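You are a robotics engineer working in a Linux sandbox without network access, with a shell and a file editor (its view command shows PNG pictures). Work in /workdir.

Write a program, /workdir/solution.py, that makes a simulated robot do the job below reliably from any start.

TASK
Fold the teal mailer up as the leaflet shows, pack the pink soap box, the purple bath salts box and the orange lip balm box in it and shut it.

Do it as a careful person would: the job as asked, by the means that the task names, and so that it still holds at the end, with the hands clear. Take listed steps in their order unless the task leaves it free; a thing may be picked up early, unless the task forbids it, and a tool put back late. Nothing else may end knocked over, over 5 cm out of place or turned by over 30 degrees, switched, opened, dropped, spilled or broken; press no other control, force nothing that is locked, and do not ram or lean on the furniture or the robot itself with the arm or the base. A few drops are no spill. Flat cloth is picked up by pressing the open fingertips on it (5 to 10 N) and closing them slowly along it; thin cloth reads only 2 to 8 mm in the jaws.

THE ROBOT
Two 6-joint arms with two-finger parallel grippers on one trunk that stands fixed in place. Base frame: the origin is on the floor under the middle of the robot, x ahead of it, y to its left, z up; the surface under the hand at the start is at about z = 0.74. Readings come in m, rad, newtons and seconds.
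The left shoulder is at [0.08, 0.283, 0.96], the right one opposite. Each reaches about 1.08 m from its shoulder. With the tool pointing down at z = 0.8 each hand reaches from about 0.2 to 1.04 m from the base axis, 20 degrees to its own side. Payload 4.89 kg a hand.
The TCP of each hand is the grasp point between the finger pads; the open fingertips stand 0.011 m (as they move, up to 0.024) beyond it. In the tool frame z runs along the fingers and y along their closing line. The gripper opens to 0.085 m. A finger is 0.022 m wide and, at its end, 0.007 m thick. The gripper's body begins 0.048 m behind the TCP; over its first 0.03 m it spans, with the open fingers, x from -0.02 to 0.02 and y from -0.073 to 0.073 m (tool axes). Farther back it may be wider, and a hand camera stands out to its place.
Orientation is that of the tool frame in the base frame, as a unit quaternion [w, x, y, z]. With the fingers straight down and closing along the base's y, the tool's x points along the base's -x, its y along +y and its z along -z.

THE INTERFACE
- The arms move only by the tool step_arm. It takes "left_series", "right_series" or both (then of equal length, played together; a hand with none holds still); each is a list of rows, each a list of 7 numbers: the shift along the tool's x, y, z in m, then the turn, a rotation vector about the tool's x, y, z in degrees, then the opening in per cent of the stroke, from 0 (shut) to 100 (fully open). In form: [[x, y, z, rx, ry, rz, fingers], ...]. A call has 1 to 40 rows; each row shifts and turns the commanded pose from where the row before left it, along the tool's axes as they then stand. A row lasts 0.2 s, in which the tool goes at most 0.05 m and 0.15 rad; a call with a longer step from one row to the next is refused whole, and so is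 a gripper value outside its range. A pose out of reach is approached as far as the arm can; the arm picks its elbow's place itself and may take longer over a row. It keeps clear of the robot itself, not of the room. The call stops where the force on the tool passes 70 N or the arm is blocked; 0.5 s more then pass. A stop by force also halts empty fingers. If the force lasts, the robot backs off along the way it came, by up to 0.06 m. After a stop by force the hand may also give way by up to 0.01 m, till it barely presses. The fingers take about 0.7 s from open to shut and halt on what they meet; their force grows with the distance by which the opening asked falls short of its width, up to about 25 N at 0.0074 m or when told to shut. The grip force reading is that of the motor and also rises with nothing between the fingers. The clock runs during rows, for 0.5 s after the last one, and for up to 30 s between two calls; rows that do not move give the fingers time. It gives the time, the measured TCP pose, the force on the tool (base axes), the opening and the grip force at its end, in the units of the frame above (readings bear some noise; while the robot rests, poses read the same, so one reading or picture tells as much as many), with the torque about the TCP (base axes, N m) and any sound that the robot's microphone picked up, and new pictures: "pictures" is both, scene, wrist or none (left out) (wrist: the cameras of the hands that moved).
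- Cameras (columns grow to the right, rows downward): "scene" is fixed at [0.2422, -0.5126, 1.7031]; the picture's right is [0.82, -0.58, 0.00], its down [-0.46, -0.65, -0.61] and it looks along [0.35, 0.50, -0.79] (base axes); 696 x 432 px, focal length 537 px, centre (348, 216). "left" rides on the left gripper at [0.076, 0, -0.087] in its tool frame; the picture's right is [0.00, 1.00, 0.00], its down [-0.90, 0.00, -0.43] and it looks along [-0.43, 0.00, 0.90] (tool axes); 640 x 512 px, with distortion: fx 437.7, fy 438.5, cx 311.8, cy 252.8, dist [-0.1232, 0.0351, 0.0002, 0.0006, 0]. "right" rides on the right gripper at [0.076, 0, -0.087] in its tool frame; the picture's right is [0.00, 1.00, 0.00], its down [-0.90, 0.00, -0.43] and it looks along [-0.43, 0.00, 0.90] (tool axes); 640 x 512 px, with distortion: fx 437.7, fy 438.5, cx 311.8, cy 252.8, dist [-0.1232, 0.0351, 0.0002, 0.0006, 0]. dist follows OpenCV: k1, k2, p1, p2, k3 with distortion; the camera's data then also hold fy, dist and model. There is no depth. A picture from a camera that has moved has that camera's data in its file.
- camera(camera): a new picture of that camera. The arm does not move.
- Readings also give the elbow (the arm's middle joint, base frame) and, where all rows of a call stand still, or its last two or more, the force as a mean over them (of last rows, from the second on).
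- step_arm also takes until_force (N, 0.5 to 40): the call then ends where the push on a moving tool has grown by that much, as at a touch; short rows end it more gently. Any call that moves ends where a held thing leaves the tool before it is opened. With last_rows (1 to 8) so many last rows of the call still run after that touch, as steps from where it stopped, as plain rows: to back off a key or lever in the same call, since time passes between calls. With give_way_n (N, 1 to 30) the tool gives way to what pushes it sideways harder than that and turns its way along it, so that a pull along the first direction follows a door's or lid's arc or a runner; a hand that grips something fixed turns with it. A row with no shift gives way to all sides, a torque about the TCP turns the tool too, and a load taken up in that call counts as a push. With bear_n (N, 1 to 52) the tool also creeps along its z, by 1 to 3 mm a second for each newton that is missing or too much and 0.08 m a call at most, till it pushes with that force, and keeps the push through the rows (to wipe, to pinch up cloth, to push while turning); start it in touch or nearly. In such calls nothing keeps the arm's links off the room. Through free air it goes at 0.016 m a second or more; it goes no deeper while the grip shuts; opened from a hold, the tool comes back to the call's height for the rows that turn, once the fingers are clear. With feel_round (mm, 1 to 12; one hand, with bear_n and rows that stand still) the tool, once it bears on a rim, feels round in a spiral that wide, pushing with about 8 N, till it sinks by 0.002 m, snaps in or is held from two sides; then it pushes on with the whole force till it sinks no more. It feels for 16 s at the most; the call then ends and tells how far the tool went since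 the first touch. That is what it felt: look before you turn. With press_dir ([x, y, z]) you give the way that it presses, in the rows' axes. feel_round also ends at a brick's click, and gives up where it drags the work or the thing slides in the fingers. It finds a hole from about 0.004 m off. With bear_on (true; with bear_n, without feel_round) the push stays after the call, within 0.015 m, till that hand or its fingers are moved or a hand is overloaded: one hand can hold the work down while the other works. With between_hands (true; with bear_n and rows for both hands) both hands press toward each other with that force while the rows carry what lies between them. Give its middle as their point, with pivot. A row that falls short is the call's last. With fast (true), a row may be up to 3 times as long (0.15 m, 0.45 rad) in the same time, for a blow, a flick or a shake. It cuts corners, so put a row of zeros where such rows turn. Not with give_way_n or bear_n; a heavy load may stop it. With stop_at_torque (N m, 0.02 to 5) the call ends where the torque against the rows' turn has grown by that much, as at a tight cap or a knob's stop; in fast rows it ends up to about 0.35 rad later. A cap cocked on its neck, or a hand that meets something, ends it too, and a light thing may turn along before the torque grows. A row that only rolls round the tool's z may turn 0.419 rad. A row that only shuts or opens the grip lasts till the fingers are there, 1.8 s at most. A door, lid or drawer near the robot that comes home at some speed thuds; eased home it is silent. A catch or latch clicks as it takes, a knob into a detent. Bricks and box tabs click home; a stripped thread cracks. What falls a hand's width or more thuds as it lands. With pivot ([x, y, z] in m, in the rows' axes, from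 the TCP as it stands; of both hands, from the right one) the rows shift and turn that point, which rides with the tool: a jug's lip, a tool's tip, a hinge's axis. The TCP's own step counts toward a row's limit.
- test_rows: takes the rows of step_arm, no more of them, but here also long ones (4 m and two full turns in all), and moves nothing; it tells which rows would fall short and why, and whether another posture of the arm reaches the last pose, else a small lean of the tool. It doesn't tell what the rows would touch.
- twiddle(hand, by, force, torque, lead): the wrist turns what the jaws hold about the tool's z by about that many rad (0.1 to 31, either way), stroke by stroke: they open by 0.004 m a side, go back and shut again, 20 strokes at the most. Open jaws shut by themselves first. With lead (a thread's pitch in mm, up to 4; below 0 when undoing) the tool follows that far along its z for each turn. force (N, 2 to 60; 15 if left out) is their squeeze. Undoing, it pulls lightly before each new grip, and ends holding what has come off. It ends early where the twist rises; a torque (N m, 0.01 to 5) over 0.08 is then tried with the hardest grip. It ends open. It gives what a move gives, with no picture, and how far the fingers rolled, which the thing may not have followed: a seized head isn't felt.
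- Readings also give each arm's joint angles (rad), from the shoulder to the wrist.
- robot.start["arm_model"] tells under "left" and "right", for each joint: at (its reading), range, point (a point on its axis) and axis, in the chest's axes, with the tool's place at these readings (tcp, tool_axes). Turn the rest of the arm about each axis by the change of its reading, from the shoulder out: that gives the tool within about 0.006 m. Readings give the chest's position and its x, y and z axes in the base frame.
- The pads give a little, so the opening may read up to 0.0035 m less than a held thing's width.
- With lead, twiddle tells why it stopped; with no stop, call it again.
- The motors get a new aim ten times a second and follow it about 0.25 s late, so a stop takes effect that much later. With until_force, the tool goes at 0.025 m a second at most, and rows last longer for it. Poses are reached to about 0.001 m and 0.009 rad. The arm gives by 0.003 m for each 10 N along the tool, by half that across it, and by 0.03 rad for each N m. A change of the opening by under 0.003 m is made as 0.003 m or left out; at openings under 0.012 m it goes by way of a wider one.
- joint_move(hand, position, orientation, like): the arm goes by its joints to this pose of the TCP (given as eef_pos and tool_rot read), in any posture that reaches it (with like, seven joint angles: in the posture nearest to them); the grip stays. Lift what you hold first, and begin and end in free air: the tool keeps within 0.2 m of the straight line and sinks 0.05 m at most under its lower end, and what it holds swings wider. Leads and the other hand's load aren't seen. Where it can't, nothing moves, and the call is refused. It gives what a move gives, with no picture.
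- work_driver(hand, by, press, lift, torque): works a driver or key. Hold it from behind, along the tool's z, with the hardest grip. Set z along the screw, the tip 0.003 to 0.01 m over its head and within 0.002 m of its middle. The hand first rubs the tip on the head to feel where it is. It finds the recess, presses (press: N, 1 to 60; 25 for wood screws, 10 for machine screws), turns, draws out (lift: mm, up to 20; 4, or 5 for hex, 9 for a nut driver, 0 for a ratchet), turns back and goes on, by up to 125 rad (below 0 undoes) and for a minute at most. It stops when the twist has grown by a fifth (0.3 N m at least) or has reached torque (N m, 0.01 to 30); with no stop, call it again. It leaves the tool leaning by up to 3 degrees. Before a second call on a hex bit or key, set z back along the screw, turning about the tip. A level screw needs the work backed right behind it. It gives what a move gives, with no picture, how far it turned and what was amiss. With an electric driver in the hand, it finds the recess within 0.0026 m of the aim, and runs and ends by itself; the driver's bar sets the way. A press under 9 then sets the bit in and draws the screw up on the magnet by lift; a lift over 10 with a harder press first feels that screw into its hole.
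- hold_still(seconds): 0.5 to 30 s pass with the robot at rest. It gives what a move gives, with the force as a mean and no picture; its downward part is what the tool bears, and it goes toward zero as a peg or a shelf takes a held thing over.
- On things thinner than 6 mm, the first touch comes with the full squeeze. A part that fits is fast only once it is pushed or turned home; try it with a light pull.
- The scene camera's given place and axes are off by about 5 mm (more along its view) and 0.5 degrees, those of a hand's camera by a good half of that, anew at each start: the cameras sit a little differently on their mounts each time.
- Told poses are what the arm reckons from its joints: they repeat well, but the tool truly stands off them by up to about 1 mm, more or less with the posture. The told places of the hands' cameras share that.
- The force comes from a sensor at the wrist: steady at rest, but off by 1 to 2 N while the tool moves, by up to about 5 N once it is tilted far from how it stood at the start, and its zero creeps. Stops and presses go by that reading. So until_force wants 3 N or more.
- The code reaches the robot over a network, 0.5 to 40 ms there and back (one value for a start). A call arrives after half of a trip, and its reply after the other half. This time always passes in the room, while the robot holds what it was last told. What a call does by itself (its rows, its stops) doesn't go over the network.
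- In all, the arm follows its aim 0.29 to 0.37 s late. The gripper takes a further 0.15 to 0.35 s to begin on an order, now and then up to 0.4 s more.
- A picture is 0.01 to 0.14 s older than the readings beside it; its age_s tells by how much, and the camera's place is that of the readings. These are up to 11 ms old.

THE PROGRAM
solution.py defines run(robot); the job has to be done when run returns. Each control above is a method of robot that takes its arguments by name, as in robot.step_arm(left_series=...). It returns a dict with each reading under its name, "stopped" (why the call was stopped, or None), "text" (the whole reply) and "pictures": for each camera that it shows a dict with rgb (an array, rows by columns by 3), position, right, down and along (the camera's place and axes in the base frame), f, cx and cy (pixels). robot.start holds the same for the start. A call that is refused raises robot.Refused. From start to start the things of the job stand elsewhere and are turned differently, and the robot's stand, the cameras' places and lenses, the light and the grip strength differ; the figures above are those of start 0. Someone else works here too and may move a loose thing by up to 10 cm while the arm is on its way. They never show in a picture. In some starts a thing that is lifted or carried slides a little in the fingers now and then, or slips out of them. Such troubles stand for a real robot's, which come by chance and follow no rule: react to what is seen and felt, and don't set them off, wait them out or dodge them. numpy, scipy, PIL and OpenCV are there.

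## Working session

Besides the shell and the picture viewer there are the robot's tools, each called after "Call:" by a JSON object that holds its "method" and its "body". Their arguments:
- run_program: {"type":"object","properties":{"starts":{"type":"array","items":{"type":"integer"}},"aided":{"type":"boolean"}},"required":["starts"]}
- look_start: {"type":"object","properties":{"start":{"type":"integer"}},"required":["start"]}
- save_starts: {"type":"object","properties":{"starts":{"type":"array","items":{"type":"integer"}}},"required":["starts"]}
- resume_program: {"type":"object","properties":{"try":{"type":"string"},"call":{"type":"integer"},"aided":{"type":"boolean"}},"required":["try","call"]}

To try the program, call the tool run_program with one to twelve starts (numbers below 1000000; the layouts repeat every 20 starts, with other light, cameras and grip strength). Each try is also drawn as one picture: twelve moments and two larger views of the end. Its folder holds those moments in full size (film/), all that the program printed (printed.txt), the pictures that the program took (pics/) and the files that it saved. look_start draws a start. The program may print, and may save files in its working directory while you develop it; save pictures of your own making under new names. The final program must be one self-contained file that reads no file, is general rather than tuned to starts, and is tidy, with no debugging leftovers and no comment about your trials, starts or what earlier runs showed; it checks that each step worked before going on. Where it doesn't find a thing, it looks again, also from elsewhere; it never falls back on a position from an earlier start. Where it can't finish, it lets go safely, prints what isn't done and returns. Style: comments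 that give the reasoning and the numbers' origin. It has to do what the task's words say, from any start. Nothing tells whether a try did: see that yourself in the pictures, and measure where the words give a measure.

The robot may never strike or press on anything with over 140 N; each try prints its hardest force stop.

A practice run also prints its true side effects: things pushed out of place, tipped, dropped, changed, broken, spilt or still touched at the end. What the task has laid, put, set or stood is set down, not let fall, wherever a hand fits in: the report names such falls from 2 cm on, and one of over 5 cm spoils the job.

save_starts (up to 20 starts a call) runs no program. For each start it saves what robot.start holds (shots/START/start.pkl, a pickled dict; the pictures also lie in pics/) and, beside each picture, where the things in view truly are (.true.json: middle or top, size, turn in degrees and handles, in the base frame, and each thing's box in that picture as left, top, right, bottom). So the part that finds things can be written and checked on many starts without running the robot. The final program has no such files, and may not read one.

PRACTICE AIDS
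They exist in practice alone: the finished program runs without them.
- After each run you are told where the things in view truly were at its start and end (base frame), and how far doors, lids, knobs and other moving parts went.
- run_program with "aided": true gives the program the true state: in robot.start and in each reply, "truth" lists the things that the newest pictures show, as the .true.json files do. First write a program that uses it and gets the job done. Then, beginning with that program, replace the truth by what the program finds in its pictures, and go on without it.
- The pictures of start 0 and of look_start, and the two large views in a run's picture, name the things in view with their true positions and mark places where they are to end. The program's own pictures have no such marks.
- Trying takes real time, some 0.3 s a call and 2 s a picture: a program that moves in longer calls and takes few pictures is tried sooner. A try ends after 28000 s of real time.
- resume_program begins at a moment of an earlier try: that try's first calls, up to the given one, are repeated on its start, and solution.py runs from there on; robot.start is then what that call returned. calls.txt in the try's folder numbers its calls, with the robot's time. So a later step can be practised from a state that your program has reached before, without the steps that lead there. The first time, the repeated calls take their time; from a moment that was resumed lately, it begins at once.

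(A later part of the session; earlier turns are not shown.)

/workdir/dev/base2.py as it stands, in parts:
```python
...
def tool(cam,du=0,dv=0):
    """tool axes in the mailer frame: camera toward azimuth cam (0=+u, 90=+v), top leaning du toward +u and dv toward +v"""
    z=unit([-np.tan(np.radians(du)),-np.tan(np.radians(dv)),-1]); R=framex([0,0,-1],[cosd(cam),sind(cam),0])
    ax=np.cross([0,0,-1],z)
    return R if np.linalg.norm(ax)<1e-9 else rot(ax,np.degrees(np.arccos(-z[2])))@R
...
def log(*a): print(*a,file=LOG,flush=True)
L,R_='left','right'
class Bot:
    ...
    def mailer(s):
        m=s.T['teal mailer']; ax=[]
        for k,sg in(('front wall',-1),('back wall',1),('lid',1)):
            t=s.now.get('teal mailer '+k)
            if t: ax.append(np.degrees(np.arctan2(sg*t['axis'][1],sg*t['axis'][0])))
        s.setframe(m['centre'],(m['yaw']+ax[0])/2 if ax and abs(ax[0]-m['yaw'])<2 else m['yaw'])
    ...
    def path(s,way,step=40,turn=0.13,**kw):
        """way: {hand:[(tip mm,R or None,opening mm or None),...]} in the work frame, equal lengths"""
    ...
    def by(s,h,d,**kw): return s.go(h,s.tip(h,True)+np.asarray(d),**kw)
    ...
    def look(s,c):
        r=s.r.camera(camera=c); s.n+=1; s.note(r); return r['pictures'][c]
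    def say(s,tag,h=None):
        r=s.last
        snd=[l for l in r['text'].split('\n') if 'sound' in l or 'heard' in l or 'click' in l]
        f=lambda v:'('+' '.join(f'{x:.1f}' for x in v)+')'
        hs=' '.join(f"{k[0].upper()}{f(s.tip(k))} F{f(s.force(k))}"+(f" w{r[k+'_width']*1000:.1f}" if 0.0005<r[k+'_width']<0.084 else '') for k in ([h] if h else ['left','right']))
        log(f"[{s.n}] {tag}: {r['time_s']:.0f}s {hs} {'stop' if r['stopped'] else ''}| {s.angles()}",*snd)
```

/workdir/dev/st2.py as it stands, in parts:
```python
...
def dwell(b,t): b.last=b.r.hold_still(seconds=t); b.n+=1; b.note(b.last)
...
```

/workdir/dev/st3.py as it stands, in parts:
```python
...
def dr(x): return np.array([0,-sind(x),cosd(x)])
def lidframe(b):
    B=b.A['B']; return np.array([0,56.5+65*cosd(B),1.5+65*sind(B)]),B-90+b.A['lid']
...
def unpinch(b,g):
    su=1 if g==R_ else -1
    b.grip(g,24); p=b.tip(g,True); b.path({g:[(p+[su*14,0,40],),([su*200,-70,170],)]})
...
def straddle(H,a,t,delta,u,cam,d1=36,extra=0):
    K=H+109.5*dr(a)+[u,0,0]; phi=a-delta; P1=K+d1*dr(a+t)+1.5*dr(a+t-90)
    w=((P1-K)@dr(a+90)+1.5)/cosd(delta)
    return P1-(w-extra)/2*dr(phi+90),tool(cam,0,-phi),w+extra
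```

```bash
cd /workdir; dev/L; tail -1 runs/048*/calls.txt
```

```text
[1] start: 475s L(-219.5 -39.5 120.8) F(0.5 -0.2 -0.3) w50.4 R(0.7 -30.0 169.2) F(0.6 -0.5 -0.2) | M(0 0 1) y0 F=89 B=89 lid=-5 tuck=13 Lo=90 Lt=94 Rt=86 Ri=93 LFe=90
[4] pinch: 483s L(-34.8 -56.7 46.1) F(-0.2 -1.4 -0.4) w2.7 | M(-1 0 2) y0 Li=86 RFe=90
[6] wing: 492s R(117.2 38.5 118.3) F(2.8 1.0 0.1) | M(-1 -1 3) y0 t1 F=91 B=91 lid=4 Ro=90 Rw=30
[7] wing: 494s R(85.7 20.8 119.9) F(3.3 -0.0 0.2) | M(-2 -1 2) y0 t1 lid=-0 Rw=100
[8] wing: 496s R(54.5 30.7 119.6) F(1.9 -0.9 0.7) | M(-2 0 2) y0 F=90 lid=-4 Rw=145
[10] rel: 504s R(199.4 -29.0 149.7) F(0.7 0.0 0.9) | M(-1 -1 2) y0 B=89
[14] pinch: 512s R(33.8 -56.1 46.1) F(0.5 -0.7 0.8) w2.7 | M(-1 0 2) y0 Rw=82
[16] wing: 519s L(-117.2 36.5 118.3) F(-3.6 1.5 -2.3) | M(-1 0 3) y0 t1 F=91 lid=8 Lw=30
[17] wing: 521s L(-86.5 19.3 119.5) F(-3.2 -0.5 -0.9) | M(0 0 3) y0 t1 lid=3 Lw=103
[18] wing: 523s L(-54.5 29.5 119.2) F(-1.8 -2.3 0.6) | M(0 1 2) y0 lid=-2 Lw=146
[20] rel: 530s L(-200.2 -30.8 150.0) F(-0.2 -0.9 -1.2) | M(-1 0 2) y0 
[21] wings: 530s L(-200.2 -30.8 150.0) F(-0.2 -0.9 -1.2) R(34.3 -56.1 46.0) F(0.6 -0.6 0.1) w2.7 | M(-1 0 2) y0 
[22] above: 535s L(-20.5 48.8 238.7) F(-0.2 -0.8 0.8) | M(0 0 2) y0 
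[23] on: 536s L(-20.6 49.8 233.3) F(-1.2 -1.0 8.7) | M(-1 0 2) y0 tuck=17
[24] flap: 538s L(-20.4 20.0 224.2) F(-2.2 -2.2 8.8) | M(0 0 2) y0 lid=2 tuck=34 Lw=83
[25] flap: 540s L(-20.4 5.3 190.8) F(0.2 -1.9 4.3) | M(0 0 2) y0 lid=-1 tuck=79
[26] flap: 542s L(-20.8 11.2 161.0) F(1.0 -2.6 3.9) | M(0 1 2) y0 F=90 lid=-3 tuck=110
[28] rel: 545s L(-20.8 13.2 253.3) F(0.0 -0.7 -0.5) | M(0 0 2) y0 lid=-1 tuck=55
[29] end: 545s L(-20.8 13.2 253.3) F(0.0 -0.7 -0.5) R(34.5 -56.0 46.0) F(0.9 -0.6 0.8) w2.7 | M(0 0 2) y0 
260 544.6 s camera
```

```bash
cd /workdir
cat > dev/e.py <<'E'
def run(robot):
    b=Bot(robot); b.look('scene'); b.mailer(); b.say('start'); h=L
    H,a=lidframe(b); u=-10; cam=-180
    S=lambda a,t,d,**k:straddle(H,a,t,d,u,cam,**k)
    p,R,w=S(a,50,0,d1=40,extra=10)
    b.path({h:[(p+Z*30,R,w),(p,)]+[S(a,t,0,d1=np.interp(t,[50,110],[40,36]),extra=np.interp(t,[100,112],[10,0])) for t in np.linspace(55,112,10)]}); b.say('straddle',h)
    unpinch(b,R_); b.say('free')
    for a0,a1 in((0,14),(14,24),(24,40),(40,56),(56,66)):
        b.path({h:[S(x,np.interp(x,[58,66],[112,106]),np.interp(x,[0,60],[0,30])) for x in np.linspace(a0,a1,6)[1:]]}); b.say('close',h)
    b.look('scene')
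    def back(a,phi,w,s=82): return H+[u,0,0]+s*dr(a)+1.5*dr(a-90)+w/2*dr(phi+90),tool(cam,0,-phi),w
    b.path({h:[back(67,36,60),back(70,30,70)]}); b.say('open',h)
    for a0,a1 in((70,80),(80,88),(88,92)):
        b.path({h:[back(x,np.interp(x,[70,88],[30,15]),70) for x in np.linspace(a0,a1,6)[1:]]}); b.say('press',h)
    dwell(b,4); b.say('dwell',h); b.by(h,[0,0,40],step=8); b.say('up',h); dwell(b,10); b.look('scene'); b.say('end',h); log(b.A)
E
cat dev/base2.py dev/st.py dev/st2.py dev/st3.py dev/e.py > solution.py
```

```text
(no output)
```

Call:
{"method": "resume_program", "body": {"try": "048_start19", "call": 260, "aided": true}}

```text
start 19: the program ran to its end; ended at 586 s after 19 calls; force stops 0; side effects: gift lid is still touched; picture: runs/049_start19/film.png
truly, at the start (base frame, m): teal mailer middle [0.442, 0.231, 0.741], turned -87.0 degrees; pink soap box middle [0.66, 0.445, 0.75], turned 78.0 degrees; teal mailer inside top [0.446, 0.232, 0.743], turned -87.0 degrees; purple bath salts box middle [0.641, 0.035, 0.749], turned -85.0 degrees; orange lip balm box middle [0.652, -0.165, 0.749], turned -42.0 degrees; teal mailer left lid wing middle [0.613, 0.347, 0.741], turned to 0.0 degrees (shut 90.0, open 0.0); teal mailer left back ear middle [0.523, 0.351, 0.741], turned to 0.0 degrees (shut 90.0, open 0.0); teal mailer right lid wing middle [0.625, 0.136, 0.741], turned to 0.0 degrees (shut 90.0, open 0.0); teal mailer right inner wall middle [0.454, 0.034, 0.741], turned to 0.0 degrees (shut 90.0, open 0.0); teal mailer right back ear middle [0.536, 0.121, 0.741], turned to 0.0 degrees (shut 90.0, open 0.0); teal mailer right wall top middle [0.452, 0.07, 0.741], turned to 0.0 degrees (shut 90.0, open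 0.0); teal mailer left wall top middle [0.433, 0.393, 0.741], turned to 0.0 degrees (shut 90.0, open 0.0); teal mailer left inner wall middle [0.431, 0.428, 0.741], turned to 0.0 degrees (shut 90.0, open 0.0); teal mailer left outer wall middle [0.435, 0.357, 0.741], turned to -0.0 degrees (shut 90.0, open 0.0); teal mailer lid middle [0.619, 0.241, 0.741], turned to -0.0 degrees (shut 90.0, open 0.0); mailer leaflet middle [0.877, -0.288, 0.873], turned -89.0 degrees
truly, at the end (base frame, m): teal mailer middle [0.466, 0.068, 0.741], turned -84.0 degrees; pink soap box middle [0.465, 0.075, 0.753], turned 6.0 degrees; orange lip balm box middle [0.459, 0.124, 0.752], turned 6.0 degrees; teal mailer tuck flap middle [0.392, 0.06, 0.838], turned to 36.5 degrees (shut 90.0, open 0.0); teal mailer front wall middle [0.41, 0.062, 0.774], turned to 89.9 degrees (shut 90.0, open 0.0); teal mailer lid middle [0.47, 0.068, 0.826], turned to 67.7 degrees (shut 90.0, open 0.0); teal mailer left lid wing middle [0.453, 0.15, 0.804], turned to 88.6 degrees (shut 90.0, open 0.0); teal mailer left wall top middle [0.457, 0.158, 0.806], turned to 93.6 degrees (shut 90.0, open 0.0); teal mailer left front ear middle [0.426, 0.154, 0.773], turned to 89.5 degrees (shut 90.0, open 0.0); teal mailer right lid wing middle [0.47, -0.015, 0.804], turned to 88.6 degrees (shut 90.0, open 0.0); teal mailer left inner wall middle [0.457, 0.154, 0.774], turned to 85.8 degrees (shut 90.0, open 0.0); teal mailer left outer wall middle [0.456, 0.161, 0.774], turned to 89.6 degrees (shut 90.0, open 0.0); teal mailer right wall top middle [0.475, -0.022, 0.807], turned to 86.4 degrees (shut 90.0, open 0.0); teal mailer right outer wall middle [0.476, -0.025, 0.774], turned to 89.6 degrees (shut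 90.0, open 0.0); teal mailer back wall middle [0.522, 0.074, 0.774], turned to 91.1 degrees (shut 90.0, open 0.0); small folded green t-shirt middle [0.503, -0.353, 0.771], turned -89.0 degrees
truly, parts that move: teal mailer left lid wing turns from 90 (shut) to 0 (open) degrees: 0 at the start, -1.2 to 146.3 on the way, 88.6 at the end; teal mailer left back ear turns from 90 (shut) to 0 (open) degrees: 0 at the start, 0 to 0 on the way, 0 at the end; teal mailer right lid wing turns from 90 (shut) to 0 (open) degrees: 0 at the start, -1.1 to 145.4 on the way, 88.6 at the end; teal mailer right inner wall turns from 90 (shut) to 0 (open) degrees: 0 at the start, 0 to 92.9 on the way, 92.9 at the end; teal mailer right back ear turns from 90 (shut) to 0 (open) degrees: 0 at the start, 0 to 0 on the way, 0 at the end; teal mailer right wall top turns from 90 (shut) to 0 (open) degrees: 0 at the start, 0 to 86.5 on the way, 86.4 at the end; teal mailer left wall top turns from 90 (shut) to 0 (open) degrees: 0 at the start, 0 to 93.6 on the way, 93.6 at the end; teal mailer left inner wall turns from 90 (shut) to 0 (open) degrees: 0 at the start, 0 to 85.8 on the way, 85.8 at the end
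```

```bash
cd /workdir; dev/L; tail -1 runs/049*/calls.txt
```

```text
[1] start: 545s L(-19.7 13.0 253.4) F(0.3 -0.7 -0.5) R(35.3 -56.3 45.8) F(1.8 -0.5 0.5) w2.7 | M(0 0 2) y0 F=90 B=89 tuck=55 Lt=94 Ro=90 Rt=86 Ri=93 LFe=90 RFe=90 Rw=82
[2] straddle: 550s L(-9.3 43.3 165.3) F(-0.3 -1.6 3.8) w35.7 | M(0 0 2) y0 tuck=109 Lw=83
[4] free: 553s L(-9.2 43.3 165.2) F(-0.3 -1.2 3.3) w35.7 R(200.3 -69.7 169.2) F(0.5 -0.6 0.1) w24.0 | M(2 4 1) y2 lid=2 tuck=107 Lo=90 Li=86
[5] close: 555s L(-9.2 18.6 155.7) F(1.7 -0.7 4.6) w36.0 | M(2 4 1) y2 B=91 lid=14
[6] close: 557s L(-9.6 4.9 146.9) F(-0.4 0.6 5.7) w36.0 | M(1 4 1) y2 lid=23
[7] close: 558s L(-9.7 -14.6 127.0) F(0.8 -1.9 5.3) w36.3 | M(1 4 1) y2 lid=40 Lw=88 Rw=88
[8] close: 560s L(-9.8 -25.7 103.3) F(0.6 -1.7 4.3) w39.9 | M(2 7 1) y0 lid=56 tuck=99
[9] close: 562s L(-9.8 -33.2 88.5) F(0.5 -2.6 3.2) w42.9 | M(2 10 1) y0 lid=66 tuck=89
[11] open: 563s L(-9.5 -50.2 78.8) F(1.0 -1.0 3.5) w70.8 | M(2 10 1) y0 lid=70 tuck=62
[12] press: 565s L(-9.4 -57.1 71.4) F(0.3 -1.9 6.1) w74.4 | M(2 10 1) y0 lid=76 tuck=43
[13] press: 567s L(-9.4 -59.6 62.7) F(0.3 -2.4 4.5) w71.1 | M(2 15 1) y0 lid=86 tuck=20
[14] press: 568s L(-9.7 -59.4 59.9) F(-1.6 -2.1 10.7) w70.8 | M(2 16 1) y0 lid=88
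[15] dwell: 573s L(-9.7 -59.4 59.9) F(-1.6 -2.5 10.8) w70.8 | M(2 16 1) y0 
left-the-tool 16 stopped in row 4 (left hand): the held t
[17] up: 575s L(-10.7 -58.4 95.5) F(0.9 -0.8 1.3) w70.5 | M(2 16 1) y0 lid=68 tuck=36
[19] end: 586s L(-10.7 -58.5 95.4) F(0.4 -0.9 0.9) w70.5 | M(2 16 1) y0 
{'F': 89.9, 'B': 91.2, 'lid': 67.7, 'tuck': 36.5, 'Lt': 93.6, 'Ro': 89.6, 'Rt': 86.4, 'Ri': 92.9, 'LFe': 89.5, 'RFe': 89.5, 'Rw': 88.6, 'Lw': 88.6, 'Lo': 89.6, 'Li': 85.8}
279 585.7 s camera
```

```bash
cd /workdir; wc -l dev/*.py; cat dev/base2.py
```

```text
   25 dev/base0.py
   85 dev/base1.py
  115 dev/base2.py
   20 dev/chk.py
   15 dev/e.py
   13 dev/geo.py
  118 dev/model.py
   19 dev/pack_old.py
   67 dev/st.py
  109 dev/st2.py
   37 dev/st3.py
  623 total
import numpy as np, cv2, pickle, time
from scipy.spatial.transform import Rotation as Rot
np.set_printoptions(precision=4,suppress=True,linewidth=200)
def quat2R(q): return Rot.from_quat([q[1],q[2],q[3],q[0]]).as_matrix()
def unit(v): v=np.asarray(v,float); return v/np.linalg.norm(v)
def framex(z,x):
    z=unit(z); x=np.asarray(x,float); x=unit(x-z*(x@z)); return np.column_stack([x,np.cross(z,x),z])
def rot(ax,deg): return Rot.from_rotvec(unit(ax)*np.radians(deg)).as_matrix()
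def sind(a): return np.sin(np.radians(a))
def cosd(a): return np.cos(np.radians(a))
Z=np.array([0,0,1.])
def tipz(w): return (11+np.sqrt(57.3**2-(w/2-5.4)**2)-43.7)/1000
def tool(cam,du=0,dv=0):
    """tool axes in the mailer frame: camera toward azimuth cam (0=+u, 90=+v), top leaning du toward +u and dv toward +v"""
    z=unit([-np.tan(np.radians(du)),-np.tan(np.radians(dv)),-1]); R=framex([0,0,-1],[cosd(cam),sind(cam),0])
    ax=np.cross([0,0,-1],z)
    return R if np.linalg.norm(ax)<1e-9 else rot(ax,np.degrees(np.arccos(-z[2])))@R
SH={'front wall':'F','back wall':'B','lid':'lid','tuck flap':'tuck','left outer wall':'Lo','left wall top':'Lt','left inner wall':'Li','right outer wall':'Ro','right wall top':'Rt','right inner wall':'Ri','left front ear':'LFe','right front ear':'RFe','left back ear':'LBe','right back ear':'RBe','left lid wing':'Lw','right lid wing':'Rw'}
LOG=open('log.txt','w')
def log(*a): print(*a,file=LOG,flush=True)
L,R_='left','right'
class Bot:
    def __init__(s,robot):
        s.r=robot; s.last=robot.start; s.T={}; s.n=0; s.A={}
        s.w={h:float(np.clip(robot.start[h+'_width']*1000,0,85)) for h in('left','right')}
        s.cmd={h:s.pose(h) for h in('left','right')}
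        s.note(robot.start); s.setframe([0,0],0)
    def note(s,r):
        s.now={t['name']:t for t in r.get('truth',[])}
        s.T.update(s.now)
        s.A.update({v:s.now['teal mailer '+k]['now'] for k,v in SH.items() if 'teal mailer '+k in s.now})
    def setframe(s,xy,yaw):
        s.O=np.array([xy[0],xy[1],0.74]); s.M=rot(Z,yaw); s.yaw=yaw
    def mailer(s):
        m=s.T['teal mailer']; ax=[]
        for k,sg in(('front wall',-1),('back wall',1),('lid',1)):
            t=s.now.get('teal mailer '+k)
            if t: ax.append(np.degrees(np.arctan2(sg*t['axis'][1],sg*t['axis'][0])))
        s.setframe(m['centre'],(m['yaw']+ax[0])/2 if ax and abs(ax[0]-m['yaw'])<2 else m['yaw'])
    def P(s,p): return s.O+s.M@np.array(p,float)/1000
    def loc(s,p): return s.M.T@(p-s.O)*1000
    def angles(s):
        m=s.now.get('teal mailer')
        return (f"M({' '.join(f'{x:.0f}' for x in s.loc(np.array(m['centre'])))}) y{m['yaw']-s.yaw:.0f}{' t'+str(m['tilt']) if m['tilt'] else ''} " if m else '')+' '.join(f"{v}={s.now['teal mailer '+k]['now']:.0f}" for k,v in SH.items() if 'teal mailer '+k in s.now and s.fresh(v))
    shown={}
    def fresh(s,v):
        if abs(s.A[v]-s.shown.get(v,0))<1.5: return False
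        s.shown[v]=s.A[v]; return True
    def pose(s,h): return np.array(s.last[h+'_eef_pos']),quat2R(s.last[h+'_tool_rot'])
    def tip(s,h,cmd=False):
        p,R=s.cmd[h] if cmd else s.pose(h); return s.loc(p+R[:,2]*tipz(s.w[h]))
    def force(s,h): return s.M.T@s.last[h+'_force']
    def path(s,way,step=40,turn=0.13,**kw):
        """way: {hand:[(tip mm,R or None,opening mm or None),...]} in the work frame, equal lengths"""
        wk=[]; rows={h:[] for h in way}; poses={h:[] for h in way}
        cur={h:(s.cmd[h][0]+s.cmd[h][1][:,2]*tipz(s.w[h]),s.cmd[h][1],s.w[h]) for h in way}
        q7={h:s.last[h+'_joint angles'][6] for h in way}
        for k in range(max(len(v) for v in way.values())):
            n=1; goal={}; st={}
            for h in way:
                p0,R0,w0=cur[h]; p,R,w=(list(way[h][min(k,len(way[h])-1)])+[None,None])[:3]
                p=p0 if p is None else s.P(p); R=R0 if R is None else s.M@R; w=w0 if w is None else w; goal[h]=p,R,w
                ax=np.cross(R0[:,2],R[:,2]); sw=ax/max(np.linalg.norm(ax),1e-12)*np.arctan2(np.linalg.norm(ax),R0[:,2]@R[:,2])
                T=(Rot.from_rotvec(sw).as_matrix()@R0).T@R; tw=np.arctan2(T[1,0],T[0,0]); sg=1 if h=='right' else -1
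                if abs(tw)>1.5: tw=min((tw,tw-np.sign(tw)*2*np.pi),key=lambda t:abs(q7[h]+sg*t))
                q7[h]+=sg*tw; st[h]=sw,tw
                ang=np.hypot(np.linalg.norm(sw),tw); d=np.linalg.norm(p-p0)
                n=int(max(n,np.ceil(d*1000/step-1e-6),np.ceil(ang/turn-1e-6),np.ceil((d+ang*0.025+abs(tipz(w)-tipz(w0)))/0.048)))
            wk+=[k]*n
            for h in way:
                p0,R0,w0=cur[h]; p,R,w=goal[h]
                sw,tw=st[h]; Rc=R0; pc=p0-R0[:,2]*tipz(w0)
                for i in range(1,n+1):
                    Rn=Rot.from_rotvec(sw*i/n).as_matrix()@R0@Rot.from_rotvec([0,0,tw*i/n]).as_matrix(); wn=w0+(w-w0)*i/n; pn=p0+(p-p0)*i/n-Rn[:,2]*tipz(wn)
                    rows[h].append([float(x) for x in list(Rc.T@(pn-pc))+list(Rot.from_matrix(Rc.T@Rn).as_rotvec(degrees=True))+[np.clip(wn/0.85,0,100)]]); poses[h].append((pn,Rn,wn)); Rc,pc=Rn,pn
                cur[h]=goal[h]
        N=len(rows[h])
        for i in range(0,N,40):
            s.raw(**{h+'_series':rows[h][i:i+40] for h in way},**kw)
            for h in way:
                pn,Rn,w=poses[h][min(i+40,N)-1]; s.cmd[h]=(pn,Rn); s.w[h]=w
            short=[l for l in s.last['text'].split('\n') if 'as far as' in l or 'short' in l or 'clear' in l]
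            if s.last['stopped'] or short or 'bear_n' in kw:
                for h in way:
                    s.cmd[h]=(s.pose(h)[0],s.cmd[h][1]) if ('until_force' in kw or not s.last['stopped']) and not short else s.pose(h)
                if 'left the tool' in (s.last['stopped'] or ''):
                    log('left-the-tool',s.n,s.last['stopped'][:40])
                    row=int(s.last['stopped'].split('row ')[1].split()[0]); k=wk[i+row-1]
                    return s.path({h:v[min(k,len(v)-1):] for h,v in way.items()},step,turn,**kw)
                if short or (s.last['stopped'] and 'until_force' not in kw):
                    log('STOP',s.n,s.last['stopped'],short); raise RuntimeError('stop')
                if s.last['stopped']: break
            for h in way:
                e=np.linalg.norm(s.pose(h)[0]-s.cmd[h][0])
                if 0.0015<e and np.linalg.norm(s.last[h+'_force'])<2.5: s.cmd[h]=(s.pose(h)[0],s.cmd[h][1])
                if e>0.012: log('OFF',s.n,h,round(e*1000),[l for l in s.last['text'].split('\n') if not l.startswith(('left','right','chest','time_s','truth'))])
        return s.last
    def go(s,h,p,R=None,w=None,**kw): return s.path({h:[(p,R,w)]},**kw)
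    def by(s,h,d,**kw): return s.go(h,s.tip(h,True)+np.asarray(d),**kw)
    def grip(s,h,w):
        s.raw(**{h+'_series':[[0,0,0,0,0,0,float(np.clip(w/0.85,0,100))]]}); s.w[h]=w
    def bear(s,h,F,n=4):
        R=s.cmd[h][1]
        s.raw(**{h+'_series':[[0,0,0,0,0,0,min(100,s.w[h]/0.85)]]*n},bear_n=F,bear_on=True,press_dir=[float(x) for x in R.T@-Z])
        s.cmd[h]=(s.pose(h)[0],R)
    def raw(s,**kw):
        s.last=s.r.step_arm(**kw); s.n+=1; s.note(s.last); return s.last
    def look(s,c):
        r=s.r.camera(camera=c); s.n+=1; s.note(r); return r['pictures'][c]
    def say(s,tag,h=None):
        r=s.last
        snd=[l for l in r['text'].split('\n') if 'sound' in l or 'heard' in l or 'click' in l]
        f=lambda v:'('+' '.join(f'{x:.1f}' for x in v)+')'
        hs=' '.join(f"{k[0].upper()}{f(s.tip(k))} F{f(s.force(k))}"+(f" w{r[k+'_width']*1000:.1f}" if 0.0005<r[k+'_width']<0.084 else '') for k in ([h] if h else ['left','right']))
        log(f"[{s.n}] {tag}: {r['time_s']:.0f}s {hs} {'stop' if r['stopped'] else ''}| {s.angles()}",*snd)
```

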